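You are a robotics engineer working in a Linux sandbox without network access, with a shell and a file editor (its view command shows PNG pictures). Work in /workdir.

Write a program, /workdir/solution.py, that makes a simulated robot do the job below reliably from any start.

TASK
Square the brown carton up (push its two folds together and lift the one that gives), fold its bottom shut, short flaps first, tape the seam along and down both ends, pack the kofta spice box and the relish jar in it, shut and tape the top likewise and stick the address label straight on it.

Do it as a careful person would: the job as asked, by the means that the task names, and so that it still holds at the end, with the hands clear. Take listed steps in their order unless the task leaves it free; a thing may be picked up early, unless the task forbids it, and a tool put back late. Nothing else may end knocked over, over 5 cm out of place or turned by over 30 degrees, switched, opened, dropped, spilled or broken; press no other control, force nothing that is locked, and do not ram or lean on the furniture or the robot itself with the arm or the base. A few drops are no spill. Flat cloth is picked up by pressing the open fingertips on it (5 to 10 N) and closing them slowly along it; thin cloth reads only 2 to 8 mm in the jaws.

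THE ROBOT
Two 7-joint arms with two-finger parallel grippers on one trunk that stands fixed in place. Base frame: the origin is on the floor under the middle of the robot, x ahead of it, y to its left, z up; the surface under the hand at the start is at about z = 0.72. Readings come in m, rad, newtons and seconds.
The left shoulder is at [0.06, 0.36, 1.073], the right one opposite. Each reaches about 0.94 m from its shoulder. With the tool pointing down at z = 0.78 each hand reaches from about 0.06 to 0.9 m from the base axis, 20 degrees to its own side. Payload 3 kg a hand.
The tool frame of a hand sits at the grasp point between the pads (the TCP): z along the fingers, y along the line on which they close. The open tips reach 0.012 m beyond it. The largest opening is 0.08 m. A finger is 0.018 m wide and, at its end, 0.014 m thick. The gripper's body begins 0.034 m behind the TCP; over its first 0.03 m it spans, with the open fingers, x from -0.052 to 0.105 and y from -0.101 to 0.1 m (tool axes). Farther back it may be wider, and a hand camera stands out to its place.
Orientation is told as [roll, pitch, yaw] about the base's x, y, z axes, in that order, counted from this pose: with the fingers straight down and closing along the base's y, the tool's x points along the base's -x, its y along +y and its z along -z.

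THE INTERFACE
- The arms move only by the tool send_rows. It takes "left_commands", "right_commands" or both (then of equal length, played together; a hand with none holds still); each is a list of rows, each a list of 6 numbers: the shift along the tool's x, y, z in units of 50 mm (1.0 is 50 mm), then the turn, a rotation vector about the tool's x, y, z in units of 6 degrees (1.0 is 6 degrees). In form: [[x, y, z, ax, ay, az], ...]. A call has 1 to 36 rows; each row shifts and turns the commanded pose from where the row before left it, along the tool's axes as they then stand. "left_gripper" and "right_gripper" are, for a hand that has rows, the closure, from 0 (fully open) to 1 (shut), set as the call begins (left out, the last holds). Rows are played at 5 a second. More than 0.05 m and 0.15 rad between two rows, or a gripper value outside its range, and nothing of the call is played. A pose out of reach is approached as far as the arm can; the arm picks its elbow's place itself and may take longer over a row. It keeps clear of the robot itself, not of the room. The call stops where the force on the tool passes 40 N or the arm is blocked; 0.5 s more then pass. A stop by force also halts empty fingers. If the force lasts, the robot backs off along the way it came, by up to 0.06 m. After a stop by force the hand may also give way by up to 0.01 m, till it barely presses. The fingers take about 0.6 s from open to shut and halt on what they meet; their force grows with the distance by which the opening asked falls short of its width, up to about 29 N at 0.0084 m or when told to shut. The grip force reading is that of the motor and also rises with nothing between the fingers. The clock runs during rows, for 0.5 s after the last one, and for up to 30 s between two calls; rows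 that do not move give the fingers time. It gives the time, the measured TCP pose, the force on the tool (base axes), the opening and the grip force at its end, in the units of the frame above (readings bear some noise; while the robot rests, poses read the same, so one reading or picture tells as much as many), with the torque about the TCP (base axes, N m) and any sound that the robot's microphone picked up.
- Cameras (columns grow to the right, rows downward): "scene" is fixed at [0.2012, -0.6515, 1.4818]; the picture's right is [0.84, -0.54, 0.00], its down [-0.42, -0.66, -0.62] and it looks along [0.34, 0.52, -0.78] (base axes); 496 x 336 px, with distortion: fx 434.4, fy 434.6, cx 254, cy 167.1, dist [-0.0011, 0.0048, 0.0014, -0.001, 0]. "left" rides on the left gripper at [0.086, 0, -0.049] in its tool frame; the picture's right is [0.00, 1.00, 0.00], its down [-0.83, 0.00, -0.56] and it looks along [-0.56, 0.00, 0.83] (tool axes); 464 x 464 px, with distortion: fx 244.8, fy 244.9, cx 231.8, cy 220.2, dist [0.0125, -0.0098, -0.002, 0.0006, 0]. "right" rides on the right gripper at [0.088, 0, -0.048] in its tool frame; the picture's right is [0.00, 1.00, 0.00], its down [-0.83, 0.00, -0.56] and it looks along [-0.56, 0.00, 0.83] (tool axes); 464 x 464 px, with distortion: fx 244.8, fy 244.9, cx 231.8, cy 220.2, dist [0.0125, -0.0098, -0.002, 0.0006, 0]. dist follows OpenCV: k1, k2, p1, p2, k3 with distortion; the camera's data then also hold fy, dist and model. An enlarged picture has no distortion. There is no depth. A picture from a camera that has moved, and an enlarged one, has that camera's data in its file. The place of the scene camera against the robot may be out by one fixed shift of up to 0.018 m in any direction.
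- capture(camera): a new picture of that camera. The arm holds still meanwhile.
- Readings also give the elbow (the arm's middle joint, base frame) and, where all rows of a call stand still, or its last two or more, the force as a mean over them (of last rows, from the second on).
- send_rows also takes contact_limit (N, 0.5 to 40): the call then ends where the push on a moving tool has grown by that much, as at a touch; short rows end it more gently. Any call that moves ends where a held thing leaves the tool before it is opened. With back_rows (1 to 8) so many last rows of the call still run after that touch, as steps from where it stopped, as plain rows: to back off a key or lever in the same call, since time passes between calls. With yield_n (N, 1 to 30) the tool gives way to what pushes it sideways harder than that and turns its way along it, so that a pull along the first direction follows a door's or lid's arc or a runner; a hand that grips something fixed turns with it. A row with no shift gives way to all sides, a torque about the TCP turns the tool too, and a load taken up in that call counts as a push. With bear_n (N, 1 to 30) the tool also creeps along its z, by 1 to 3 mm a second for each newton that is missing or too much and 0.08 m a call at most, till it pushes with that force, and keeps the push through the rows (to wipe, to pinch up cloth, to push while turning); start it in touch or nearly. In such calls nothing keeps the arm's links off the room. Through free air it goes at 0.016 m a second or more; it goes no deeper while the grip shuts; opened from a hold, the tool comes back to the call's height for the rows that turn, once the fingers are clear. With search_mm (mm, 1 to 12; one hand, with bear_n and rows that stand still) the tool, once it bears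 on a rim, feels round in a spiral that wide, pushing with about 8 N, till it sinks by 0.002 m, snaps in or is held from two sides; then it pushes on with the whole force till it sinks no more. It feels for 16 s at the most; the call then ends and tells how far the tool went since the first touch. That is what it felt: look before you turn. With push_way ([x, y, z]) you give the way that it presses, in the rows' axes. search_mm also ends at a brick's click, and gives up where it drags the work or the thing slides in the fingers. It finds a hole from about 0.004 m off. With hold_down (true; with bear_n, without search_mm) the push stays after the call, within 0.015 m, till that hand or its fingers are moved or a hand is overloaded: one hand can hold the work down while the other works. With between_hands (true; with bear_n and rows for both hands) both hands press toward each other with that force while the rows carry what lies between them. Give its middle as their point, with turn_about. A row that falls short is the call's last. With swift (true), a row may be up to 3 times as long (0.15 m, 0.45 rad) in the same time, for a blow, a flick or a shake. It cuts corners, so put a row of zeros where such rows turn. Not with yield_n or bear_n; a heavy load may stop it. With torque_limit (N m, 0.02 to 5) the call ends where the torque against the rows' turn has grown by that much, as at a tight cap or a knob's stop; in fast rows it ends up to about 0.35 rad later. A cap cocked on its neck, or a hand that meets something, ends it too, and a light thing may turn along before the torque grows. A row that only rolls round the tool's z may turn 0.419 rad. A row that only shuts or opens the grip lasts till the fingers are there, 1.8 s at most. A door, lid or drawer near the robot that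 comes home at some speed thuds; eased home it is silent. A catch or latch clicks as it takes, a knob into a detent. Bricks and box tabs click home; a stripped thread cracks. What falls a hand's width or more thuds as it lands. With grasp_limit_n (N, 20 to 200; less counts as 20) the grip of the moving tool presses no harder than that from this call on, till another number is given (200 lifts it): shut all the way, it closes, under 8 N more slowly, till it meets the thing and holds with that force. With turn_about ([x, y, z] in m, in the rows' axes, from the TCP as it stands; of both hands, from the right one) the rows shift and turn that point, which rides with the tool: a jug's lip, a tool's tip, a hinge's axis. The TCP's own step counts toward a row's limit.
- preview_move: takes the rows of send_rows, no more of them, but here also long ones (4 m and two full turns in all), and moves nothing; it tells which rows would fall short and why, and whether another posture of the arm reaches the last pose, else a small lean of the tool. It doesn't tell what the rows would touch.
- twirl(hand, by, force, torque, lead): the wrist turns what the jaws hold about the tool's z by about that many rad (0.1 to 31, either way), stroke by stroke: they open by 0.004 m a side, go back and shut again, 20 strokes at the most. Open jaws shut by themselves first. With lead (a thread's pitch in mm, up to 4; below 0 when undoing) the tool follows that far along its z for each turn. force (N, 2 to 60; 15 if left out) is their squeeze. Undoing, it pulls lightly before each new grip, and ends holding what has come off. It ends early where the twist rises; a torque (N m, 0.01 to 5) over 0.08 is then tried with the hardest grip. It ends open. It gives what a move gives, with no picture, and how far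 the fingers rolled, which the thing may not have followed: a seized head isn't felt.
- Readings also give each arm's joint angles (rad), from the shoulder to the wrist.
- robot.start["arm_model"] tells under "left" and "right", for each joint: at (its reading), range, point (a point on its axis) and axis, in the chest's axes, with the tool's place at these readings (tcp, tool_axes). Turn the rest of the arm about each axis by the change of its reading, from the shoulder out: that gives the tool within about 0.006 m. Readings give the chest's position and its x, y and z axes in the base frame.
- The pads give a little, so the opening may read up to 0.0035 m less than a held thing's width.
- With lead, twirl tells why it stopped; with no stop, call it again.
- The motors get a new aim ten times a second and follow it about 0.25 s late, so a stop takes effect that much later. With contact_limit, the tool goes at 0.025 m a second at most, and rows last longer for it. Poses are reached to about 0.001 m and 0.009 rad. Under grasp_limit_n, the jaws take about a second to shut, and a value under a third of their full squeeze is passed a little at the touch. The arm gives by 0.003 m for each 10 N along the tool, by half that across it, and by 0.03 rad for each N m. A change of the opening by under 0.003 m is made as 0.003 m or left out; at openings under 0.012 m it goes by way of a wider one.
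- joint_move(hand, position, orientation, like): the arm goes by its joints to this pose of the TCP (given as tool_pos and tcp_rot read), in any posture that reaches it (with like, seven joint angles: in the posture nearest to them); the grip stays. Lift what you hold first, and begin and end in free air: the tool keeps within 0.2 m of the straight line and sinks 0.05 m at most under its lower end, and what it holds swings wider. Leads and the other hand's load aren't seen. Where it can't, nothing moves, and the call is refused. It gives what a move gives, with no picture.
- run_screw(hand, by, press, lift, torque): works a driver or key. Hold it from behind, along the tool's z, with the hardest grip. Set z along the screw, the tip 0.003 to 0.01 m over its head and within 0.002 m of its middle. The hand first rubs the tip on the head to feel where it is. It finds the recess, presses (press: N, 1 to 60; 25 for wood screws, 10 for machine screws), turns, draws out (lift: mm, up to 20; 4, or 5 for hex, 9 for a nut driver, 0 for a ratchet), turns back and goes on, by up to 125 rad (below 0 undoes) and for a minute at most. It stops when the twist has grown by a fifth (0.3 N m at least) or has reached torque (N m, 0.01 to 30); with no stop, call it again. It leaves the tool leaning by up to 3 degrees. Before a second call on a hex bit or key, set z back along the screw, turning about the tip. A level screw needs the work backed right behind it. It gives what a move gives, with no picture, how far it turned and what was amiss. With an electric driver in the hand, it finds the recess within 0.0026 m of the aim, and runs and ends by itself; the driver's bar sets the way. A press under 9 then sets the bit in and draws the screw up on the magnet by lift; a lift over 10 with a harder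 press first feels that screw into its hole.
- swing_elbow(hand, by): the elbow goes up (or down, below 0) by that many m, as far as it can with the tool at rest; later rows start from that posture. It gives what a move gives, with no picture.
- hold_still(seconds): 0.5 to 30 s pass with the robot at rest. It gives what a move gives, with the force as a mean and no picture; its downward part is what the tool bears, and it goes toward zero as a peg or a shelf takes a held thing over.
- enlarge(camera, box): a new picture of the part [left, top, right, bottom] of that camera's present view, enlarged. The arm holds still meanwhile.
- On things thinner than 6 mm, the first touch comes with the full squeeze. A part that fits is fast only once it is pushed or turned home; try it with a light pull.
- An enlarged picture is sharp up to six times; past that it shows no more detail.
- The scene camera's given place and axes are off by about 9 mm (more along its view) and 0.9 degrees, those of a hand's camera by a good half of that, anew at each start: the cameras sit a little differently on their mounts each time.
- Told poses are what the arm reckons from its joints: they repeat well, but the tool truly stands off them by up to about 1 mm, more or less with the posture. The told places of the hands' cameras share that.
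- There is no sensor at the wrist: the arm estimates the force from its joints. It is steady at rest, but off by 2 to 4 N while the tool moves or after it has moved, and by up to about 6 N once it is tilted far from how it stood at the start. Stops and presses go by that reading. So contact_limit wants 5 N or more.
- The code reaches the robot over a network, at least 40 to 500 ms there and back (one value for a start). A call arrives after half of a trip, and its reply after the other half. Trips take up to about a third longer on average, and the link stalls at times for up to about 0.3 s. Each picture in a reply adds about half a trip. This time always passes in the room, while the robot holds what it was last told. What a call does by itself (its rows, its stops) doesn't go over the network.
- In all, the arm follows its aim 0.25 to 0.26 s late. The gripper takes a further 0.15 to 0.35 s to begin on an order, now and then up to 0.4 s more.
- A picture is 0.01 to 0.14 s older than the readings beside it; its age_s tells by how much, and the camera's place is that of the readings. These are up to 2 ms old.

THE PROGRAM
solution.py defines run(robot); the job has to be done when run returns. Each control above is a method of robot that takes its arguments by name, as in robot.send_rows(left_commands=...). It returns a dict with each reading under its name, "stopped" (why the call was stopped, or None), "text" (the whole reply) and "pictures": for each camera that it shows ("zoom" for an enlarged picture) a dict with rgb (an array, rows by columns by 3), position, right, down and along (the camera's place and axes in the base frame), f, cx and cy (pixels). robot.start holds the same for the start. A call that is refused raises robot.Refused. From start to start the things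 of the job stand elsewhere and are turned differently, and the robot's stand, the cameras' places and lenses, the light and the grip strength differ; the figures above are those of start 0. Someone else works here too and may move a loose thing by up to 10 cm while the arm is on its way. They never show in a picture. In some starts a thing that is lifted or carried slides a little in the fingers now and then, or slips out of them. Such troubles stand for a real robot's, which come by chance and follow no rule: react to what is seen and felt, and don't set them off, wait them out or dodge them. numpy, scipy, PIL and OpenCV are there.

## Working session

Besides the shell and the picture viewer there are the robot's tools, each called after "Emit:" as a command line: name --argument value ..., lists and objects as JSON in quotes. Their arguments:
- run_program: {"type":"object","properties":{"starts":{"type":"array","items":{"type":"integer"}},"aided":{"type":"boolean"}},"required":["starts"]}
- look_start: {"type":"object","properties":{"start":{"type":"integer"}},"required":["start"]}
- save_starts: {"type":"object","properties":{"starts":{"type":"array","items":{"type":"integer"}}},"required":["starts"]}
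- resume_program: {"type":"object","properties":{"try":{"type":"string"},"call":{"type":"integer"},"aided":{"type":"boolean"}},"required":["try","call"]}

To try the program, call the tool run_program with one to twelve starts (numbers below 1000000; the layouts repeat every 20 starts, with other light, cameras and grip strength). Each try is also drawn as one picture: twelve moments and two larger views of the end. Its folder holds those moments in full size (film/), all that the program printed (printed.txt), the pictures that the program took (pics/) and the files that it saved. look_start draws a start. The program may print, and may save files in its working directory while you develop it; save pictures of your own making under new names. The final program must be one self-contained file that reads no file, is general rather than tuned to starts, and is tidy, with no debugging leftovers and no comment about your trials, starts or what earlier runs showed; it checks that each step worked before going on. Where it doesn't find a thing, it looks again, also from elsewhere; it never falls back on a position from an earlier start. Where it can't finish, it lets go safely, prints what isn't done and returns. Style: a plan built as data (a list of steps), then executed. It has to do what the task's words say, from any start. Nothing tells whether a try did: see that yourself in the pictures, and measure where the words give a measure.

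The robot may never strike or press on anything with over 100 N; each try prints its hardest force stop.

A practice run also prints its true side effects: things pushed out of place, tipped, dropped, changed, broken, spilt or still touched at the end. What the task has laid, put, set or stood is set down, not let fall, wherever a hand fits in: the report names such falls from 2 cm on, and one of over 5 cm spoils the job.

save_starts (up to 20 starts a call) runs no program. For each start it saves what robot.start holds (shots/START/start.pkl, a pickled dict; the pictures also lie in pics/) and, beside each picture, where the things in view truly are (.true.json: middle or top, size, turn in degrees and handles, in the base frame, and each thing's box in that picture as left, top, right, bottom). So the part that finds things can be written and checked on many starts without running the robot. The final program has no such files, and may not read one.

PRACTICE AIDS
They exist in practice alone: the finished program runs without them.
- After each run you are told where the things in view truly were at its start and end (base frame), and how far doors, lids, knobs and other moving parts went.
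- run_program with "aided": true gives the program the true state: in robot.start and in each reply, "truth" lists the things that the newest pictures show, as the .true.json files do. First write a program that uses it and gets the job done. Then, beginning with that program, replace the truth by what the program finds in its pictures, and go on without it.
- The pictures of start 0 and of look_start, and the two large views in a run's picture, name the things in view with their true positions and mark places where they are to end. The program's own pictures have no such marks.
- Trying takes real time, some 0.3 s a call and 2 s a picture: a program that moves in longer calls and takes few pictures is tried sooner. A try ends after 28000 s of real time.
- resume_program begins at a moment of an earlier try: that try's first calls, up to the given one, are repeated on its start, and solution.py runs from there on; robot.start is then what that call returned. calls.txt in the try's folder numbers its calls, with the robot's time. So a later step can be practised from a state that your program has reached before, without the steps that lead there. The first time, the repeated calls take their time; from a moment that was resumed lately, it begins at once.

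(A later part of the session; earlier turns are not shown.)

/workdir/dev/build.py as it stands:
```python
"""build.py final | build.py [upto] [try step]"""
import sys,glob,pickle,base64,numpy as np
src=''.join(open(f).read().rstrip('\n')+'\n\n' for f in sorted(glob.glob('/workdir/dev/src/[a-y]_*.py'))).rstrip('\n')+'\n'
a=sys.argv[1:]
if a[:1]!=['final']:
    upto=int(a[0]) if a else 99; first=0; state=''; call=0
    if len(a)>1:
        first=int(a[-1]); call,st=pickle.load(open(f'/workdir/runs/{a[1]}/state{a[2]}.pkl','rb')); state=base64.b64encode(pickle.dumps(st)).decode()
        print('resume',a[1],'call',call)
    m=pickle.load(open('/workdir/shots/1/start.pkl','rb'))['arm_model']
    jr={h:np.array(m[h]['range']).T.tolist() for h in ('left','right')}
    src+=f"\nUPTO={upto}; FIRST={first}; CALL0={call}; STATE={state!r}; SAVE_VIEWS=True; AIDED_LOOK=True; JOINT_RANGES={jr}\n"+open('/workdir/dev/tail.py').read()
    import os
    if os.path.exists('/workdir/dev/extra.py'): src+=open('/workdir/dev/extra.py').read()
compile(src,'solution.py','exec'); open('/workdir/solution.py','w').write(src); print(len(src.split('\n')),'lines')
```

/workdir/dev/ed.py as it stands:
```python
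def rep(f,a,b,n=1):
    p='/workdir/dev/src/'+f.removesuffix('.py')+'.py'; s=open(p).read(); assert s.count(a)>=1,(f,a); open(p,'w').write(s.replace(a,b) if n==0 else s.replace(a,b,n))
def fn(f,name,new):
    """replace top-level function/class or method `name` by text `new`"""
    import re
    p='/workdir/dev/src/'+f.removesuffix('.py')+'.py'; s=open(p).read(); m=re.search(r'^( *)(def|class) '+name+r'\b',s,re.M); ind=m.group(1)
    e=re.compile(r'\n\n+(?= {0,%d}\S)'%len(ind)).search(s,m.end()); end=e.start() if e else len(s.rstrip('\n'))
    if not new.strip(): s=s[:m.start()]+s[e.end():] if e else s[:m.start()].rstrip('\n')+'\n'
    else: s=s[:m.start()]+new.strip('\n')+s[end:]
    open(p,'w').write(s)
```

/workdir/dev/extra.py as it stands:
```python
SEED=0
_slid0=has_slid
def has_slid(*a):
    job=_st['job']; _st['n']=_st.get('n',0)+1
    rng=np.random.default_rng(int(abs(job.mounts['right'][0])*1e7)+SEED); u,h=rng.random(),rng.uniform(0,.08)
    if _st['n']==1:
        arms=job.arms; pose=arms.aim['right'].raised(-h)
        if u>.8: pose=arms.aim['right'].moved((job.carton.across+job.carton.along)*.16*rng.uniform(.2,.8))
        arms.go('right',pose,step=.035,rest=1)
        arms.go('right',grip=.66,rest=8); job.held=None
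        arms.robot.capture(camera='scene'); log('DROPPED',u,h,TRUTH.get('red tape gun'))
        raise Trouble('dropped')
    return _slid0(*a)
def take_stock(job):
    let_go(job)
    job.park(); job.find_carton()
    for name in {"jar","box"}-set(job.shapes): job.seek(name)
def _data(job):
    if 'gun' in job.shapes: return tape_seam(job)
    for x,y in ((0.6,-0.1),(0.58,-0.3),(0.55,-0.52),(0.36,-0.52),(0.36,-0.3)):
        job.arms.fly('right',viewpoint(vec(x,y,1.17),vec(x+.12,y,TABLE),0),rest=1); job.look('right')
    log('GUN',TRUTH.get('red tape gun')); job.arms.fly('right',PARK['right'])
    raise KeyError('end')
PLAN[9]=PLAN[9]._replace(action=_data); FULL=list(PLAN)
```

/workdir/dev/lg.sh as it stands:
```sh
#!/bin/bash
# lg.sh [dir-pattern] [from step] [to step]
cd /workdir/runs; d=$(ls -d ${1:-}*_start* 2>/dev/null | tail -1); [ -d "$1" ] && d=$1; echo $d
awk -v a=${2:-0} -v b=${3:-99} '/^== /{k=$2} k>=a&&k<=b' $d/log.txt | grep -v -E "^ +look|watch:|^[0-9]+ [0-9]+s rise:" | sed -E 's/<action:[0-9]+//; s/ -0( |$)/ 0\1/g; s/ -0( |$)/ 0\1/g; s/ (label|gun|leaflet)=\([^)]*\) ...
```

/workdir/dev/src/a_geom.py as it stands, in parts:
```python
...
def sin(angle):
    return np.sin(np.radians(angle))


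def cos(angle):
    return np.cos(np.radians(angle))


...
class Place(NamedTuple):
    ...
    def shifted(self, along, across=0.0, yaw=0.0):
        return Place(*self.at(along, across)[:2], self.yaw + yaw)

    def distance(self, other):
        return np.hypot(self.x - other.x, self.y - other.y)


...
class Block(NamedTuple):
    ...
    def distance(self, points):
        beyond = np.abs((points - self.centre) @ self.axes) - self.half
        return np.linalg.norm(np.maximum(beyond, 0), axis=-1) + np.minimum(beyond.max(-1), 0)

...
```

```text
truly, at the end (base frame, m): brown carton middle [0.533, -0.088, 0.846], turned -160.0 degrees; kofta spice box middle [0.475, 0.192, 0.74], turned 3.0 degrees; relish jar middle [0.551, 0.329, 0.752], turned 95.0 degrees; address label middle [0.695, 0.13, 0.795], turned -90.0 degrees; brown carton front bottom flap middle [0.544, -0.117, 0.921], turned to 52.1 degrees (shut 90.0, open 0.0); brown carton right bottom flap middle [0.488, -0.188, 0.894], turned to 88.7 degrees (shut 90.0, open 0.0); brown carton back bottom flap middle [0.57, -0.206, 0.92], turned to 52.6 degrees (shut 90.0, open 0.0); brown carton left bottom flap middle [0.626, -0.135, 0.894], turned to 88.7 degrees (shut 90.0, open 0.0); brown carton right wall middle [0.452, -0.2, 0.846], turned to 87.6 degrees (shut 90.0, open 0.0); brown carton back wall middle [0.58, -0.235, 0.846], turned to 92.4 degrees (shut 90.0, open 0.0); brown carton front top flap middle [0.534, -0.089, 0.758], turned to 1.8 degrees (shut 90.0, open 0.0); brown carton right top flap middle [0.452, -0.199, 0.762], turned to -0.0 degrees (shut 90.0, open 0.0); brown carton back top flap middle [0.58, -0.234, 0.758], turned to 0.7 degrees (shut 90.0, open 0.0)
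truly, parts that move: brown carton back wall turns from 90 (shut) to 0 (open) degrees: 178 at the start, 45 to 178 on the way, 92.4 at the end; brown carton back bottom flap turns from 90 (shut) to 0 (open) degrees: 0 at the start, -19.2 to 90 on the way, 52.6 at the end; brown carton right wall turns from 90 (shut) to 0 (open) degrees: 2 at the start, 2 to 135 on the way, 87.6 at the end; brown carton back top flap turns from 90 (shut) to 0 (open) degrees: 0 at the start, -0.2 to 4.7 on the way, 0.7 at the end; brown carton left wall turns from 90 (shut) to 0 (open) degrees: 2 at the start, 2 to 135 on the way, 87.6 at the end; brown carton front bottom flap turns from 90 (shut) to 0 (open) degrees: 0 at the start, -2.4 to 90 on the way, 52.1 at the end; brown carton right bottom flap turns from 90 (shut) to 0 (open) degrees: -0 at the start, -0 to 114.1 on the way, 88.7 at the end; brown carton left bottom flap turns from 90 (shut) to 0 (open) degrees: 0 at the start, 0 to 111.3 on the way, 88.7 at the end
Trouble on trying to tape the bottom: dropped
CRASH KeyError('end')

start 328: the program ran to its end; ended at 350 s after 160 calls; force stops 0; side effects: none; picture: runs/135_start328/film.png
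truly, at the start (base frame, m): brown carton middle [0.51, -0.131, 0.722], turned -108.0 degrees; kofta spice box middle [0.389, 0.166, 0.74], turned -67.0 degrees; brown carton inside top [0.467, -0.117, 0.798], turned -108.0 degrees; relish jar middle [0.53, 0.296, 0.752], turned -72.0 degrees; address label middle [0.543, 0.103, 0.795], turned -83.0 degrees; brown carton back wall middle [0.463, -0.274, 0.731], turned to 178.0 degrees (shut 90.0, open 0.0); label feeder middle [0.569, 0.106, 0.757], turned -83.0 degrees; brown carton left wall middle [0.521, -0.098, 0.728], turned to 2.0 degrees (shut 90.0, open 0.0); brown carton back top flap middle [0.547, -0.302, 0.731], turned to 0.0 degrees (shut 90.0, open 0.0); brown carton back bottom flap middle [0.379, -0.246, 0.731], turned to 0.0 degrees (shut 90.0, open 0.0); brown carton right wall middle [0.452, -0.307, 0.724], turned to 2.0 degrees (shut 90.0, open 0.0); brown carton front top flap middle [0.594, -0.159, 0.722], turned to 0.0 degrees (shut 90.0, open 0.0); brown carton front bottom flap middle [0.425, -0.104, 0.722], turned to 0.0 degrees (shut 90.0, open 0.0); brown carton left top flap middle [0.602, -0.125, 0.728], turned to 0.0 degrees (shut 90.0, open 0.0); brown carton left bottom flap middle [0.44, -0.072, 0.728], turned to 0.0 degrees (shut 90.0, open 0.0); brown carton right top flap middle [0.533, -0.334, 0.724], turned to -0.0 degrees (shut 90.0, open 0.0)
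truly, at the end (base frame, m): brown carton middle [0.449, -0.153, 0.846], turned -150.0 degrees; kofta spice box middle [0.389, 0.166, 0.74], turned -67.0 degrees; relish jar middle [0.53, 0.296, 0.752], turned -72.0 degrees; address label middle [0.543, 0.103, 0.795], turned -83.0 degrees; brown carton back bottom flap middle [0.505, -0.263, 0.92], turned to 52.5 degrees (shut 90.0, open 0.0); brown carton right bottom flap middle [0.421, -0.259, 0.894], turned to 88.7 degrees (shut 90.0, open 0.0); brown carton back wall middle [0.52, -0.289, 0.846], turned to 92.5 degrees (shut 90.0, open 0.0); brown carton right wall middle [0.388, -0.277, 0.846], turned to 87.5 degrees (shut 90.0, open 0.0); brown carton front bottom flap middle [0.464, -0.179, 0.921], turned to 52.2 degrees (shut 90.0, open 0.0); label feeder middle [0.569, 0.106, 0.757], turned -83.0 degrees; brown carton left bottom flap middle [0.547, -0.183, 0.894], turned to 88.7 degrees (shut 90.0, open 0.0); brown carton back top flap middle [0.52, -0.288, 0.758], turned to 0.9 degrees (shut 90.0, open 0.0); brown carton right top flap middle [0.388, -0.277, 0.762], turned to -0.0 degrees (shut 90.0, open 0.0); red tape gun middle [0.652, -0.266, 0.769], turned -114.0 degrees
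truly, parts that move: brown carton back wall turns from 90 (shut) to 0 (open) degrees: 178 at the start, 45 to 178 on the way, 92.5 at the end; brown carton left wall turns from 90 (shut) to 0 (open) degrees: 2 at the start, 2 to 135 on the way, 87.5 at the end; brown carton back top flap turns from 90 (shut) to 0 (open) degrees: 0 at the start, 0 to 4.5 on the way, 0.9 at the end; brown carton back bottom flap turns from 90 (shut) to 0 (open) degrees: 0 at the start, -19.2 to 90.5 on the way, 52.5 at the end; brown carton right wall turns from 90 (shut) to 0 (open) degrees: 2 at the start, 2 to 135 on the way, 87.5 at the end; brown carton front top flap turns from 90 (shut) to 0 (open) degrees: 0 at the start, -1.2 to 3.7 on the way, 1.7 at the end; brown carton front bottom flap turns from 90 (shut) to 0 (open) degrees: 0 at the start, -2.3 to 90 on the way, 52.2 at the end; brown carton left top flap turns from 90 (shut) to 0 (open) degrees: 0 at the start, 0 to 0 on the way, 0 at the end
Trouble on trying to tape the bottom: dropped
CRASH KeyError('end')

start 330: the program ran to its end; ended at 373 s after 184 calls; force stops 0; side effects: none; picture: runs/135_start330/film.png
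truly, at the start (base frame, m): brown carton middle [0.6, -0.225, 0.722], turned -90.0 degrees; kofta spice box middle [0.516, 0.037, 0.74], turned -58.0 degrees; brown carton inside top [0.555, -0.225, 0.798], turned -90.0 degrees; relish jar middle [0.597, 0.071, 0.752], turned 86.0 degrees; address label middle [0.695, 0.03, 0.795], turned -90.0 degrees; brown carton back bottom flap middle [0.511, -0.375, 0.731], turned to 0.0 degrees (shut 90.0, open 0.0); brown carton back wall middle [0.6, -0.375, 0.731], turned to 178.0 degrees (shut 90.0, open 0.0); brown carton right bottom flap middle [0.515, -0.41, 0.724], turned to -0.0 degrees (shut 90.0, open 0.0); brown carton right wall middle [0.6, -0.41, 0.724], turned to 2.0 degrees (shut 90.0, open 0.0); brown carton back top flap middle [0.689, -0.375, 0.731], turned to 0.0 degrees (shut 90.0, open 0.0); brown carton front bottom flap middle [0.511, -0.225, 0.722], turned to 0.0 degrees (shut 90.0, open 0.0); brown carton left bottom flap middle [0.515, -0.19, 0.728], turned to 0.0 degrees (shut 90.0, open 0.0); brown carton left wall middle [0.6, -0.19, 0.728], turned to 2.0 degrees (shut 90.0, open 0.0); brown carton right top flap middle [0.685, -0.41, 0.724], turned to -0.0 degrees (shut 90.0, open 0.0); brown carton front top flap middle [0.689, -0.225, 0.722], turned to 0.0 degrees (shut 90.0, open 0.0); brown carton left top flap middle [0.685, -0.19, 0.728], turned to 0.0 degrees (shut 90.0, open 0.0)
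truly, at the end (base frame, m): brown carton middle [0.524, -0.09, 0.846], turned -160.0 degrees; kofta spice box middle [0.489, 0.3, 0.74], turned 0.0 degrees; relish jar middle [0.609, 0.181, 0.752], turned 26.0 degrees; address label middle [0.695, 0.03, 0.795], turned -90.0 degrees; brown carton front bottom flap middle [0.534, -0.118, 0.921], turned to 51.8 degrees (shut 90.0, open 0.0); brown carton right bottom flap middle [0.479, -0.19, 0.894], turned to 88.7 degrees (shut 90.0, open 0.0); brown carton back bottom flap middle [0.561, -0.208, 0.921], turned to 51.3 degrees (shut 90.0, open 0.0); brown carton left bottom flap middle [0.616, -0.136, 0.894], turned to 88.7 degrees (shut 90.0, open 0.0); brown carton right wall middle [0.443, -0.202, 0.846], turned to 87.6 degrees (shut 90.0, open 0.0); brown carton back wall middle [0.571, -0.236, 0.846], turned to 92.4 degrees (shut 90.0, open 0.0); brown carton front top flap middle [0.524, -0.091, 0.758], turned to 1.6 degrees (shut 90.0, open 0.0); brown carton right top flap middle [0.443, -0.201, 0.762], turned to -0.0 degrees (shut 90.0, open 0.0); red tape gun middle [0.691, -0.28, 0.769], turned -160.0 degrees; brown carton back top flap middle [0.571, -0.236, 0.758], turned to -0.1 degrees (shut 90.0, open 0.0)
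truly, parts that move: brown carton back bottom flap turns from 90 (shut) to 0 (open) degrees: 0 at the start, -13.2 to 88 on the way, 51.3 at the end; brown carton back wall turns from 90 (shut) to 0 (open) degrees: 178 at the start, 45 to 178 on the way, 92.4 at the end; brown carton right bottom flap turns from 90 (shut) to 0 (open) degrees: -0 at the start, -0 to 116.4 on the way, 88.7 at the end; brown carton right wall turns from 90 (shut) to 0 (open) degrees: 2 at the start, 2 to 135 on the way, 87.6 at the end; brown carton back top flap turns from 90 (shut) to 0 (open) degrees: 0 at the start, -0.1 to 4.4 on the way, -0.1 at the end; brown carton front bottom flap turns from 90 (shut) to 0 (open) degrees: 0 at the start, -2.4 to 89.6 on the way, 51.8 at the end; brown carton left bottom flap turns from 90 (shut) to 0 (open) degrees: 0 at the start, 0 to 114.6 on the way, 88.7 at the end; brown carton left wall turns from 90 (shut) to 0 (open) degrees: 2 at the start, 2 to 135 on the way, 87.6 at the end
Trouble on trying to tape the bottom: dropped
CRASH KeyError('end')

start 333: the program ran to its end; ended at 367 s after 169 calls; force stops 0; side effects: none; picture: runs/135_start333/film.png
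truly, at the start (base frame, m): brown carton middle [0.494, -0.071, 0.722], turned -65.0 degrees; kofta spice box middle [0.466, 0.274, 0.74], turned -163.0 degrees; brown carton inside top [0.454, -0.09, 0.798], turned -65.0 degrees; relish jar middle [0.373, 0.12, 0.752], turned -113.0 degrees; address label middle [0.587, 0.148, 0.795], turned -69.0 degrees; brown carton back top flap middle [0.638, -0.169, 0.731], turned to 0.0 degrees (shut 90.0, open 0.0); brown carton back wall middle [0.558, -0.207, 0.731], turned to 178.0 degrees (shut 90.0, open 0.0); label feeder middle [0.611, 0.158, 0.757], turned -69.0 degrees; leaflet middle [0.845, -0.209, 0.853], turned -88.0 degrees; brown carton back bottom flap middle [0.477, -0.244, 0.731], turned to 0.0 degrees (shut 90.0, open 0.0); brown carton front top flap middle [0.575, -0.033, 0.722], turned to 0.0 degrees (shut 90.0, open 0.0); brown carton left top flap middle [0.556, -0.003, 0.728], turned to 0.0 degrees (shut 90.0, open 0.0); brown carton left wall middle [0.48, -0.039, 0.728], turned to 2.0 degrees (shut 90.0, open 0.0); brown carton front bottom flap middle [0.414, -0.109, 0.722], turned to 0.0 degrees (shut 90.0, open 0.0); brown carton left bottom flap middle [0.403, -0.075, 0.728], turned to 0.0 degrees (shut 90.0, open 0.0); red tape gun middle [0.542, -0.51, 0.749], turned 13.0 degrees
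truly, at the end (base frame, m): brown carton middle [0.476, -0.089, 0.846], turned -155.0 degrees; kofta spice box middle [0.466, 0.274, 0.74], turned -163.0 degrees; relish jar middle [0.371, 0.418, 0.752], turned -113.0 degrees; address label middle [0.587, 0.148, 0.795], turned -69.0 degrees; brown carton front bottom flap middle [0.489, -0.117, 0.921], turned to 52.0 degrees (shut 90.0, open 0.0); brown carton right bottom flap middle [0.44, -0.193, 0.894], turned to 88.7 degrees (shut 90.0, open 0.0); brown carton back bottom flap middle [0.523, -0.204, 0.92], turned to 52.5 degrees (shut 90.0, open 0.0); brown carton left bottom flap middle [0.572, -0.128, 0.894], turned to 88.7 degrees (shut 90.0, open 0.0); brown carton right wall middle [0.405, -0.208, 0.846], turned to 87.6 degrees (shut 90.0, open 0.0); brown carton back wall middle [0.536, -0.231, 0.846], turned to 92.4 degrees (shut 90.0, open 0.0); brown carton front top flap middle [0.477, -0.09, 0.758], turned to 1.8 degrees (shut 90.0, open 0.0); brown carton right top flap middle [0.405, -0.207, 0.762], turned to -0.0 degrees (shut 90.0, open 0.0); brown carton left top flap middle [0.607, -0.113, 0.762], turned to 0.0 degrees (shut 90.0, open 0.0); brown carton back top flap middle [0.536, -0.231, 0.758], turned to 0.6 degrees (shut 90.0, open 0.0)
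truly, parts that move: brown carton back top flap turns from 90 (shut) to 0 (open) degrees: 0 at the start, -0.2 to 3.8 on the way, 0.6 at the end; brown carton back wall turns from 90 (shut) to 0 (open) degrees: 178 at the start, 45 to 178 on the way, 92.4 at the end; brown carton back bottom flap turns from 90 (shut) to 0 (open) degrees: 0 at the start, -19.2 to 90.2 on the way, 52.5 at the end; brown carton front top flap turns from 90 (shut) to 0 (open) degrees: 0 at the start, -1.4 to 2.1 on the way, 1.8 at the end; brown carton left top flap turns from 90 (shut) to 0 (open) degrees: 0 at the start, 0 to 0 on the way, 0 at the end; brown carton left wall turns from 90 (shut) to 0 (open) degrees: 2 at the start, 2 to 135 on the way, 87.6 at the end; brown carton front bottom flap turns from 90 (shut) to 0 (open) degrees: 0 at the start, -2.4 to 90 on the way, 52 at the end; brown carton left bottom flap turns from 90 (shut) to 0 (open) degrees: 0 at the start, 0 to 111.3 on the way, 88.7 at the end
Trouble on trying to tape the bottom: dropped
CRASH KeyError('end')

start 335: the program ran to its end; ended at 382 s after 164 calls; force stops 0; side effects: none; picture: runs/135_start335/film.png
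truly, at the start (base frame, m): brown carton middle [0.576, -0.168, 0.722], turned -93.0 degrees; kofta spice box middle [0.606, 0.058, 0.74], turned -25.0 degrees; brown carton inside top [0.531, -0.166, 0.798], turned -93.0 degrees; relish jar middle [0.47, -0.024, 0.752], turned -12.0 degrees; address label middle [0.758, 0.026, 0.795], turned -94.0 degrees; brown carton back bottom flap middle [0.479, -0.313, 0.731], turned to 0.0 degrees (shut 90.0, open 0.0); brown carton right bottom flap middle [0.481, -0.348, 0.724], turned to -0.0 degrees (shut 90.0, open 0.0); brown carton back wall middle [0.568, -0.318, 0.731], turned to 178.0 degrees (shut 90.0, open 0.0); brown carton right wall middle [0.566, -0.353, 0.724], turned to 2.0 degrees (shut 90.0, open 0.0); brown carton front bottom flap middle [0.487, -0.163, 0.722], turned to 0.0 degrees (shut 90.0, open 0.0); label feeder middle [0.784, 0.024, 0.757], turned -94.0 degrees; brown carton left bottom flap middle [0.493, -0.129, 0.728], turned to 0.0 degrees (shut 90.0, open 0.0); brown carton back top flap middle [0.656, -0.323, 0.731], turned to 0.0 degrees (shut 90.0, open 0.0); brown carton right top flap middle [0.65, -0.358, 0.724], turned to -0.0 degrees (shut 90.0, open 0.0); brown carton left wall middle [0.578, -0.133, 0.728], turned to 2.0 degrees (shut 90.0, open 0.0); brown carton front top flap middle [0.664, -0.173, 0.722], turned to 0.0 degrees (shut 90.0, open 0.0)
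truly, at the end (base frame, m): brown carton middle [0.553, -0.073, 0.846], turned -165.0 degrees; kofta spice box middle [0.7, 0.21, 0.74], turned -135.0 degrees; relish jar middle [0.58, 0.21, 0.752], turned -12.0 degrees; address label middle [0.758, 0.026, 0.795], turned -94.0 degrees; brown carton front bottom flap middle [0.559, -0.099, 0.924], turned to 45.2 degrees (shut 90.0, open 0.0); brown carton right bottom flap middle [0.498, -0.168, 0.894], turned to 88.7 degrees (shut 90.0, open 0.0); brown carton back bottom flap middle [0.578, -0.194, 0.921], turned to 51.9 degrees (shut 90.0, open 0.0); brown carton right wall middle [0.461, -0.176, 0.846], turned to 87.6 degrees (shut 90.0, open 0.0); brown carton left bottom flap middle [0.64, -0.128, 0.894], turned to 88.5 degrees (shut 90.0, open 0.0); brown carton back wall middle [0.586, -0.223, 0.846], turned to 92.4 degrees (shut 90.0, open 0.0); brown carton front top flap middle [0.553, -0.074, 0.758], turned to 1.2 degrees (shut 90.0, open 0.0); brown carton right top flap middle [0.461, -0.176, 0.762], turned to -0.0 degrees (shut 90.0, open 0.0); red tape gun middle [0.664, -0.277, 0.769], turned -151.0 degrees; brown carton back top flap middle [0.586, -0.223, 0.758], turned to 0.6 degrees (shut 90.0, open 0.0)
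truly, parts that move: brown carton back bottom flap turns from 90 (shut) to 0 (open) degrees: 0 at the start, -17.5 to 89 on the way, 51.9 at the end; brown carton right bottom flap turns from 90 (shut) to 0 (open) degrees: -0 at the start, -0 to 112.7 on the way, 88.7 at the end; brown carton back wall turns from 90 (shut) to 0 (open) degrees: 178 at the start, 45 to 178 on the way, 92.4 at the end; brown carton right wall turns from 90 (shut) to 0 (open) degrees: 2 at the start, 2 to 135 on the way, 87.6 at the end; brown carton front bottom flap turns from 90 (shut) to 0 (open) degrees: 0 at the start, -2.4 to 89.8 on the way, 45.2 at the end; brown carton left bottom flap turns from 90 (shut) to 0 (open) degrees: 0 at the start, 0 to 111.3 on the way, 88.5 at the end; brown carton back top flap turns from 90 (shut) to 0 (open) degrees: 0 at the start, 0 to 4 on the way, 0.6 at the end; brown carton right top flap turns from 90 (shut) to 0 (open) degrees: -0 at the start, -0 to -0 on the way, -0 at the end
Trouble on trying to tape the bottom: stopped in row 25 (right hand): the held thing left the tool; the comman
CRASH KeyError('end')

start 336: the program ran to its end; ended at 434 s after 199 calls; force stops 0; side effects: none; picture: runs/135_start336/film.png
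truly, at the start (base frame, m): brown carton middle [0.588, -0.107, 0.722], turned -78.0 degrees; kofta spice box middle [0.59, 0.289, 0.74], turned -69.0 degrees; brown carton inside top [0.544, -0.116, 0.798], turned -78.0 degrees; relish jar middle [0.594, 0.116, 0.752], turned -63.0 degrees; address label middle [0.805, 0.134, 0.795], turned -84.0 degrees; brown carton back wall middle [0.618, -0.254, 0.731], turned to 178.0 degrees (shut 90.0, open 0.0); brown carton back top flap middle [0.705, -0.236, 0.731], turned to 0.0 degrees (shut 90.0, open 0.0); brown carton front top flap middle [0.675, -0.09, 0.722], turned to 0.0 degrees (shut 90.0, open 0.0); brown carton left wall middle [0.581, -0.073, 0.728], turned to 2.0 degrees (shut 90.0, open 0.0); brown carton back bottom flap middle [0.531, -0.272, 0.731], turned to 0.0 degrees (shut 90.0, open 0.0); brown carton left top flap middle [0.664, -0.056, 0.728], turned to 0.0 degrees (shut 90.0, open 0.0); brown carton front bottom flap middle [0.501, -0.125, 0.722], turned to 0.0 degrees (shut 90.0, open 0.0); brown carton right bottom flap middle [0.542, -0.306, 0.724], turned to -0.0 degrees (shut 90.0, open 0.0); brown carton left bottom flap middle [0.497, -0.09, 0.728], turned to 0.0 degrees (shut 90.0, open 0.0); label feeder middle [0.831, 0.137, 0.757], turned -84.0 degrees; red tape gun middle [0.703, -0.489, 0.749], turned 34.0 degrees
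truly, at the end (base frame, m): brown carton middle [0.57, -0.07, 0.846], turned -165.0 degrees; kofta spice box middle [0.551, 0.331, 0.74], turned -136.0 degrees; relish jar middle [0.669, 0.21, 0.752], turned -63.0 degrees; address label middle [0.805, 0.134, 0.795], turned -84.0 degrees; brown carton front bottom flap middle [0.578, -0.099, 0.921], turned to 52.2 degrees (shut 90.0, open 0.0); brown carton right bottom flap middle [0.516, -0.166, 0.894], turned to 88.7 degrees (shut 90.0, open 0.0); brown carton back bottom flap middle [0.596, -0.191, 0.92], turned to 52.4 degrees (shut 90.0, open 0.0); brown carton left bottom flap middle [0.658, -0.124, 0.894], turned to 88.7 degrees (shut 90.0, open 0.0); brown carton right wall middle [0.479, -0.175, 0.846], turned to 87.5 degrees (shut 90.0, open 0.0); brown carton back wall middle [0.604, -0.22, 0.846], turned to 92.5 degrees (shut 90.0, open 0.0); brown carton front top flap middle [0.57, -0.071, 0.758], turned to 1.5 degrees (shut 90.0, open 0.0); brown carton right top flap middle [0.479, -0.174, 0.762], turned to -0.0 degrees (shut 90.0, open 0.0); brown carton back top flap middle [0.604, -0.22, 0.758], turned to 0.0 degrees (shut 90.0, open 0.0)
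truly, parts that move: brown carton back wall turns from 90 (shut) to 0 (open) degrees: 178 at the start, 45 to 178 on the way, 92.5 at the end; brown carton back top flap turns from 90 (shut) to 0 (open) degrees: 0 at the start, 0 to 4 on the way, 0 at the end; brown carton front top flap turns from 90 (shut) to 0 (open) degrees: 0 at the start, -1 to 3 on the way, 1.5 at the end; brown carton left wall turns from 90 (shut) to 0 (open) degrees: 2 at the start, 2 to 135 on the way, 87.6 at the end; brown carton back bottom flap turns from 90 (shut) to 0 (open) degrees: 0 at the start, -14.7 to 89.7 on the way, 52.4 at the end; brown carton left top flap turns from 90 (shut) to 0 (open) degrees: 0 at the start, 0 to 0 on the way, 0 at the end; brown carton front bottom flap turns from 90 (shut) to 0 (open) degrees: 0 at the start, -2.3 to 90 on the way, 52.2 at the end; brown carton right bottom flap turns from 90 (shut) to 0 (open) degrees: -0 at the start, -0 to 114.5 on the way, 88.7 at the end
Trouble on trying to tape the bottom: dropped
CRASH KeyError('end')

start 339: the program ran to its end; ended at 355 s after 169 calls; force stops 0; side effects: none; picture: runs/135_start339/film.png
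truly, at the start (base frame, m): brown carton middle [0.569, -0.23, 0.722], turned -103.0 degrees; kofta spice box middle [0.466, 0.147, 0.74], turned -28.0 degrees; brown carton inside top [0.526, -0.22, 0.798], turned -103.0 degrees; relish jar middle [0.437, -0.008, 0.752], turned -149.0 degrees; address label middle [0.642, 0.093, 0.795], turned -83.0 degrees; label feeder middle [0.668, 0.096, 0.757], turned -83.0 degrees; brown carton back wall middle [0.535, -0.376, 0.731], turned to 178.0 degrees (shut 90.0, open 0.0); brown carton back bottom flap middle [0.449, -0.356, 0.731], turned to 0.0 degrees (shut 90.0, open 0.0); brown carton back top flap middle [0.622, -0.397, 0.731], turned to 0.0 degrees (shut 90.0, open 0.0); brown carton left wall middle [0.577, -0.196, 0.728], turned to 2.0 degrees (shut 90.0, open 0.0); brown carton front bottom flap middle [0.483, -0.21, 0.722], turned to 0.0 degrees (shut 90.0, open 0.0); brown carton front top flap middle [0.656, -0.251, 0.722], turned to 0.0 degrees (shut 90.0, open 0.0); brown carton left bottom flap middle [0.495, -0.177, 0.728], turned to 0.0 degrees (shut 90.0, open 0.0); brown carton left top flap middle [0.66, -0.215, 0.728], turned to 0.0 degrees (shut 90.0, open 0.0); red tape gun middle [0.577, -0.64, 0.749], turned -8.0 degrees; leaflet middle [0.914, -0.315, 0.853], turned -86.0 degrees
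truly, at the end (base frame, m): brown carton middle [0.502, -0.115, 0.846], turned -160.0 degrees; kofta spice box middle [0.466, 0.147, 0.74], turned -28.0 degrees; relish jar middle [0.43, 0.3, 0.752], turned -149.0 degrees; address label middle [0.642, 0.093, 0.795], turned -83.0 degrees; brown carton front bottom flap middle [0.512, -0.143, 0.921], turned to 51.5 degrees (shut 90.0, open 0.0); brown carton right bottom flap middle [0.456, -0.215, 0.894], turned to 88.7 degrees (shut 90.0, open 0.0); brown carton back bottom flap middle [0.538, -0.234, 0.921], turned to 51.4 degrees (shut 90.0, open 0.0); brown carton left bottom flap middle [0.594, -0.162, 0.894], turned to 88.7 degrees (shut 90.0, open 0.0); brown carton right wall middle [0.42, -0.226, 0.846], turned to 87.6 degrees (shut 90.0, open 0.0); brown carton back wall middle [0.548, -0.262, 0.846], turned to 92.4 degrees (shut 90.0, open 0.0); brown carton front top flap middle [0.503, -0.116, 0.758], turned to 1.6 degrees (shut 90.0, open 0.0); brown carton right top flap middle [0.42, -0.226, 0.762], turned to -0.0 degrees (shut 90.0, open 0.0); brown carton back top flap middle [0.548, -0.262, 0.758], turned to -0.2 degrees (shut 90.0, open 0.0); red tape gun middle [0.689, -0.295, 0.777], turned -150.0 degrees
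truly, parts that move: brown carton back wall turns from 90 (shut) to 0 (open) degrees: 178 at the start, 45 to 178 on the way, 92.4 at the end; brown carton back bottom flap turns from 90 (shut) to 0 (open) degrees: 0 at the start, -19.6 to 88.2 on the way, 51.4 at the end; brown carton back top flap turns from 90 (shut) to 0 (open) degrees: 0 at the start, -0.2 to 3.5 on the way, -0.2 at the end; brown carton left wall turns from 90 (shut) to 0 (open) degrees: 2 at the start, 2 to 135 on the way, 87.6 at the end; brown carton front bottom flap turns from 90 (shut) to 0 (open) degrees: 0 at the start, -2.4 to 89.9 on the way, 51.5 at the end; brown carton front top flap turns from 90 (shut) to 0 (open) degrees: 0 at the start, -0.9 to 5.4 on the way, 1.6 at the end; brown carton left bottom flap turns from 90 (shut) to 0 (open) degrees: 0 at the start, 0 to 112.9 on the way, 88.7 at the end; brown carton left top flap turns from 90 (shut) to 0 (open) degrees: 0 at the start, 0 to 0 on the way, 0 at the end
Trouble on trying to tape the bottom: dropped
CRASH KeyError('end')
```

```bash
cd /workdir/dev; grep -h "^GUN" ../runs/135_*/log.txt | sed -E "s/.*'centre': //; s/'size.*'yaw'/yaw/; s/, 'foot_top_z': \[[^]]*\]//" | cut -c1-120; grep -l "^GUN" ../runs/135_*/log.txt | sed 's/.*start//; s/.log.txt//' | tr '\n' ' '; W=190 ./lg.sh 135_start322 2 2 | head -60; grep -n "def slide_flat" -A36 src/k_erect.py
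```

```text
[0.659, -0.284, 0.769], yaw: -101.0, 'tilt': 90, 'handles': [[0.678, -0.192, 0.752]]}
[0.656, -0.323, 0.769], yaw: -163.0, 'tilt': 90, 'handles': [[0.746, -0.295, 0.752]]}
[0.623, -0.237, 0.774], yaw: -149.0, 'tilt': 60, 'handles': [[0.699, -0.181, 0.757]]}
[0.594, -0.173, 0.749], yaw: -140.0, 'tilt': 0, 'handles': [[0.654, -0.099, 0.749]]}
[0.744, -0.337, 0.747], yaw: -150.0, 'tilt': 176, 'handles': [[0.833, -0.305, 0.741]]}
[0.652, -0.266, 0.769], yaw: -114.0, 'tilt': 90, 'handles': [[0.689, -0.18, 0.752]]}
[0.691, -0.28, 0.769], yaw: -160.0, 'tilt': 90, 'handles': [[0.779, -0.248, 0.752]]}
[0.759, -0.223, 0.747], yaw: -91.0, 'tilt': 176, 'handles': [[0.778, -0.13, 0.741]]}
[0.664, -0.277, 0.769], yaw: -151.0, 'tilt': 90, 'handles': [[0.745, -0.232, 0.752]]}
[0.799, -0.186, 0.769], yaw: -116.0, 'tilt': 90, 'handles': [[0.84, -0.102, 0.752]]}
[0.689, -0.295, 0.777], yaw: -150.0, 'tilt': 90, 'handles': [[0.772, -0.248, 0.776]]}
320 321 323 324 326 328 330 333 335 336 339 135_start322
== 2 lay the flat carton clear (call 35)
36 75s park:1184 |L 399 250 1079 F 0 0 0 w71.9 e-29 |R 449 -520 1080 F 0 0 0 w80.1 e8 | = 
37 77s take_posture:848<untwist:1191 |L 400 250 1079 F -1 0 0 w71.9 e-0 | = 
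38 78s take_posture:848<untwist:1191 |R 450 -520 1080 F 0 0 0 w80.1 e-0 | = 
39 81s slide_flat:1496 |R 489 -229 945 F 0 0 -2 w80.1 e-4 | = 
   drift right -2.0 0.8 -0.1 0.43
   fit confirm:1230<slide_flat:1497 [   0.5122   -0.1574 -106.5314] 0.80
41 83s slide_flat:1498 |R 489 -230 757 F 0 -1 -1 w80.1 e12 | = 
42 84s slide_flat:1499 |R 489 -230 745 F -4 -1 10 w80.1 e12 | = 
43 89s slide_flat:1500 |R 418 -206 745 F -2 2 10 w79.9 e10 | c 435 -132 722 y-101 t0 w2 b 0 0 0 0 t 0 0 0 0 
45 93s find_carton:1278<slide_flat:1502 |R 378 -208 1009 F 0 -1 -2 w80.1 e-13 | = 
   cpu 1s  carton=(0.435,-0.132,-101)[0,-0,-0] jar=(0.550,0.269,0)[-0,0] box=(0.415,0.183,43)[-2,-1,0] sh 2 fl 0 0 0 0 | c 435 -132 722 y-101 t0 w2 b 0 0 0 0 t 0 0 0 0
== 2 lay the flat carton clear (call 47)
49 97s park:1184 |L 400 250 1081 F -2 0 0 w71.9 e-0 |R 451 -521 1080 F 1 0 -1 w80.1 e0 | = 
50 98s take_posture:848<untwist:1191 |L 400 250 1080 F -1 0 1 w71.9 e-0 | = 
51 98s take_posture:848<untwist:1191 |R 450 -521 1080 F 0 0 -2 w80.1 e0 | = 
52 101s slide_flat:1496 |R 420 -205 946 F 1 -1 0 w80.1 e-12 | = 
   fit confirm:1230<slide_flat:1497 [   0.4341   -0.1318 -101.1863] 0.80
54 103s slide_flat:1498 |R 420 -205 758 F 0 -1 -2 w80.1 e11 | = 
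55 104s slide_flat:1499 |R 419 -205 745 F -4 -2 14 w80.1 e11 | = 
56 106s slide_flat:1500 |R 420 -205 745 F -3 2 13 w80.1 e11 | c 434 -132 722 y-101 t0 w2 b 0 0 0 0 t 0 0 0 0 
58 110s find_carton:1278<slide_flat:1502 |R 379 -207 1008 F 0 0 -1 w80.1 e-14 | = 
   cpu 0s  carton=(0.434,-0.132,-101)[-0,-0,-0] jar=(0.550,0.269,0)[-0,0] box=(0.415,0.183,43)[-2,-1,0] sh 2 fl 0 0 0 0 | c 434 -132 722 y-101 t0 w2 b 0 0 0 0 t 0 0 0 0
== 2 lay the flat carton clear (call 60)
62 114s park:1184 |L 400 250 1081 F -1 0 0 w71.9 e-0 |R 450 -520 1080 F 1 0 -1 w80.1 e0 | = 
63 115s take_posture:848<untwist:1191 |L 400 250 1080 F -1 0 -1 w71.9 e-0 | = 
64 116s take_posture:848<untwist:1191 |R 450 -519 1079 F 1 -2 -1 w80.1 e0 | = 
65 118s slide_flat:1496 |R 419 -206 945 F 1 -1 -1 w80.1 e-12 | = 
   fit confirm:1230<slide_flat:1497 [   0.4335   -0.132  -100.9592] 0.83
67 120s slide_flat:1498 |R 420 -207 757 F 1 1 -1 w80.1 e11 | = 
68 122s slide_flat:1499 |R 420 -207 745 F -1 -2 15 w79.9 e11 | = 
69 124s slide_flat:1500 |R 420 -207 745 F -2 3 15 w79.9 e11 | c 433 -132 722 y-100 t0 w2 b 0 0 0 0 t 0 0 0 0 
71 129s find_carton:1278<slide_flat:1502 |R 378 -208 1007 F 1 0 -2 w80.1 e-15 | = 
   cpu 0s  carton=(0.433,-0.132,-100)[-0,1,-0] jar=(0.550,0.269,0)[-0,0] box=(0.415,0.183,43)[-2,-1,0] sh 2 fl 0 0 0 0 | c 432 -132 722 y-100 t0 w2 b 0 0 0 0 t 0 0 0 0
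== 2 lay the flat carton clear (call 73)
75 133s park:1184 |L 399 250 1080 F 0 1 0 w71.9 e-0 |R 451 -520 1080 F 0 1 -2 w80.1 e0 | = 
76 134s take_posture:848<untwist:1191 |L 400 250 1080 F 0 0 -1 w71.9 e-0 | = 
77 136s take_posture:848<untwist:1191 |R 450 -520 1080 F 1 1 -1 w80.1 e0 | = 
78 138s slide_flat:1496 |R 419 -206 944 F 1 1 -1 w80.1 e-12 | = 
   fit confirm:1230<slide_flat:1497 [   0.4315   -0.1323 -100.1553] 0.82
80 140s slide_flat:1498 |R 419 -206 756 F 1 0 0 w80.1 e11 | = 
81 142s slide_flat:1499 |R 419 -207 745 F -3 -3 16 w79.6 e11 | = 
82 143s slide_flat:1500 |R 421 -207 745 F -2 1 17 w80.1 e11 | = 
84 148s find_carton:1278<slide_flat:1502 |R 380 -207 1007 F 0 0 -1 w80.1 e-14 | = 
   cpu 1s  carton=(0.432,-0.132,-100)[0,-0,0] jar=(0.550,0.269,0)[-0,0] box=(0.415,0.183,43)[-2,-1,0] sh 2 fl 0 0 0 0 | c 432 -132 722 y-100 t0 w2 b 0 0 0 0 t 0 0 0 0
== 2 lay the flat carton clear (call 86)
88 151s park:1184 |L 400 250 1080 F -1 0 -1 w71.9 e-0 |R 450 -520 1079 F -1 0 -1 w80.1 e-0 | = 
89 152s take_posture:848<untwist:1191 |L 400 250 1080 F -1 0 -1 w71.9 e-0 | = 
90 153s take_posture:848<untwist:1191 |R 450 -520 1080 F -1 -1 -1 w80.1 e-0 | = 
91 155s slide_flat:1496 |R 418 -207 944 F 0 1 0 w80.1 e-12 | = 
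   fit confirm:1230<slide_flat:1497 [  0.431   -0.1322 -99.9077] 0.81
93 157s slide_flat:1498 |R 418 -206 757 F 0 0 0 w80.1 e11 | = 
94 159s slide_flat:1499 |R 418 -206 745 F -4 -2 14 w80.1 e11 | = 
95 160s slide_flat:1500 |R 419 -207 744 F -1 0 14 w80.1 e11 | = 
97 165s find_carton:1278<slide_flat:1502 |R 378 -207 1008 F 0 0 0 w80.1 e-14 | = 
   cpu 1s  carton=(0.431,-0.132,-100)[0,0,0] jar=(0.550,0.269,0)[-0,0] box=(0.415,0.183,43)[-2,-1,0] sh 2 fl 0 0 0 0 | c 431 -132 722 y-100 t0 w2 b 0 0 0 0 t 0 0 0 0
4:def slide_flat(job):
5-    """Drags the flat carton, under the right fingertips, to where there is room to square it."""
6-    arms, flat, goal = job.arms, job.carton, job.spots["square"]
7-    way = [job.spots["corner"], goal] if flat.distance(goal) > 0.03 else [goal]
8-
9-    def on_top(place, up=-0.005):
10-        return tip_at(place.at(0.075, 0, TABLE + 0.013 + up), hand_axes(-place.across))
11-
12-    arms.rise()
13-    arms.fly("right", on_top(flat, 0.2), grip=0, rest=1)
14-    job.confirm("carton", "right")
15-    arms.go("right", on_top(flat, 0.012))
16-    arms.go("right", on_top(flat), step=0.004, rest=1)
17-    arms.go("right", *map(on_top, way), step=0.01, spin=2, rest=1)
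18-    job.note("carton", goal)
19-    job.find_carton()
20-
21-
22-def square_up(job):
23-    """Pushes the two folds together, lifts the one that gives and bends it past square, so that it stays."""
24-    arms, flat, start = job.arms, job.carton, job.shear
25-    lying = flat.shifted(DRIFT)
26-
27-    def opening(angle):
28-        push = np.interp(angle, (4, 12, 20, 30, 45), (0.013, 0.009, 0.006, 0.004, 0.003))
29-        return squaring(drifted(flat, angle), angle, push, np.interp(angle, (20, 60, 85), (0, -0.001, -0.003)))
30-
31-    def bearing_down(angle):
32-        return squaring(lying, angle, 0.003, np.interp(angle, (95, 120, 137), (-0.006, -0.003, -0.001)))[1]
33-
34-    beside = squaring(flat, start, -0.008)
35-    arms.rise()
36-    arms.fly_both([pose.at_height(0.98) for pose in beside], [pose.raised(0.04) for pose in beside], grips=(0.3, 0.3), rest=1)
37-    values, found = fit_outline([job.look(hand) for hand in HANDS], LYING, (*flat, start), (0.01, 0.01, 5, 1), (20, 12, 7, 4))
38-    require(found > 0.25 and flat.distance(Place(*values[:3])) < 0.01, "the carton is not where it was")
39-    require(not arms.go_both(beside, contact_limit=10), "a finger came down on the flat carton")
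40-    job.shear = 20
```

```bash
cd /workdir/dev; cat > /tmp/e.py <<'EOF'
from ed import *
rep('k_erect','''    way = [job.spots["corner"], goal] if flat.distance(goal) > 0.03 else [goal]
''','''    way = [job.spots["corner"], goal]
    if flat.distance(goal) < 0.03:                               # small circles: it turns with the hand only while it slides
        way[:1] = [goal._replace(yaw=yaw).shifted(0.007 * cos(60 * k), 0.007 * sin(60 * k))
                   for k, yaw in enumerate(np.linspace(flat.yaw, goal.yaw, 24))]
''')
EOF
export PYTHONPATH=.:$PYTHONPATH; python /tmp/e.py; mv extra.py x_last.txt; python build.py 4 135_start322 2_47 2
```

```text
resume 135_start322 call 47
2181 lines
```

Emit:
resume_program --try "135_start322" --call 47 --aided true

```text
start 322: the program ran to its end; ended at 155 s after 34 calls; force stops 0; side effects: none; picture: runs/136_start322/film.png
truly, at the start (base frame, m): brown carton middle [0.513, -0.157, 0.722], turned -107.0 degrees; kofta spice box middle [0.416, 0.185, 0.74], turned -137.0 degrees; brown carton inside top [0.47, -0.145, 0.798], turned -107.0 degrees; relish jar middle [0.461, 0.05, 0.752], turned -33.0 degrees; address label middle [0.609, 0.102, 0.795], turned -112.0 degrees; label feeder middle [0.634, 0.093, 0.757], turned -112.0 degrees; brown carton back top flap middle [0.555, -0.326, 0.731], turned to 0.0 degrees (shut 90.0, open 0.0); brown carton right top flap middle [0.542, -0.359, 0.724], turned to -0.0 degrees (shut 90.0, open 0.0); brown carton back wall middle [0.47, -0.301, 0.731], turned to 178.0 degrees (shut 90.0, open 0.0); brown carton right wall middle [0.46, -0.335, 0.724], turned to 2.0 degrees (shut 90.0, open 0.0); red tape gun middle [0.529, -0.511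, 0.749], turned 12.0 degrees; brown carton front top flap middle [0.598, -0.183, 0.722], turned to 0.0 degrees (shut 90.0, open 0.0); brown carton back bottom flap middle [0.385, -0.276, 0.731], turned to 0.0 degrees (shut 90.0, open 0.0); brown carton right bottom flap middle [0.379, -0.311, 0.724], turned to -0.0 degrees (shut 90.0, open 0.0); brown carton left top flap middle [0.604, -0.148, 0.728], turned to 0.0 degrees (shut 90.0, open 0.0); brown carton left wall middle [0.523, -0.124, 0.728], turned to 2.0 degrees (shut 90.0, open 0.0)
truly, at the end (base frame, m): brown carton middle [0.421, -0.199, 0.722], turned -94.0 degrees; kofta spice box middle [0.416, 0.185, 0.74], turned -137.0 degrees; relish jar middle [0.55, 0.269, 0.752], turned -93.0 degrees; address label middle [0.609, 0.102, 0.795], turned -112.0 degrees; brown carton back wall middle [0.419, -0.229, 0.872], turned to 101.8 degrees (shut 90.0, open 0.0); brown carton back bottom flap middle [0.33, -0.222, 0.872], turned to 0.0 degrees (shut 90.0, open 0.0); brown carton back top flap middle [0.508, -0.236, 0.872], turned to 0.0 degrees (shut 90.0, open 0.0); brown carton left bottom flap middle [0.344, -0.096, 0.797], turned to 0.0 degrees (shut 90.0, open 0.0); brown carton right wall middle [0.411, -0.325, 0.797], turned to 78.2 degrees (shut 90.0, open 0.0); brown carton right bottom flap middle [0.327, -0.319, 0.797], turned to -0.0 degrees (shut 90.0, open 0.0); brown carton right top flap middle [0.496, -0.332, 0.797], turned to -0.0 degrees (shut 90.0, open 0.0); brown carton left wall middle [0.429, -0.102, 0.797], turned to 78.2 degrees (shut 90.0, open 0.0); brown carton left top flap middle [0.514, -0.109, 0.797], turned to 0.0 degrees (shut 90.0, open 0.0); brown carton front bottom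 flap middle [0.333, -0.192, 0.722], turned to 0.1 degrees (shut 90.0, open 0.0); red tape gun middle [0.529, -0.511, 0.749], turned 12.0 degrees; brown carton front top flap middle [0.51, -0.206, 0.722], turned to 0.1 degrees (shut 90.0, open 0.0)
truly, parts that move: brown carton back top flap turns from 90 (shut) to 0 (open) degrees: 0 at the start, 0 to 0 on the way, 0 at the end; brown carton right top flap turns from 90 (shut) to 0 (open) degrees: -0 at the start, -0 to -0 on the way, -0 at the end; brown carton back wall turns from 90 (shut) to 0 (open) degrees: 178 at the start, 45 to 178 on the way, 101.8 at the end; brown carton right wall turns from 90 (shut) to 0 (open) degrees: 2 at the start, 2 to 135 on the way, 78.2 at the end; brown carton front top flap turns from 90 (shut) to 0 (open) degrees: 0 at the start, 0 to 0.1 on the way, 0.1 at the end; brown carton back bottom flap turns from 90 (shut) to 0 (open) degrees: 0 at the start, 0 to 0 on the way, 0 at the end; brown carton right bottom flap turns from 90 (shut) to 0 (open) degrees: -0 at the start, -0 to -0 on the way, -0 at the end; brown carton left top flap turns from 90 (shut) to 0 (open) degrees: 0 at the start, 0 to 0 on the way, 0 at the end
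Stopped, as end of the practice. Not done: stand it bottom up; true its corners; fold the bottom's short flaps
```

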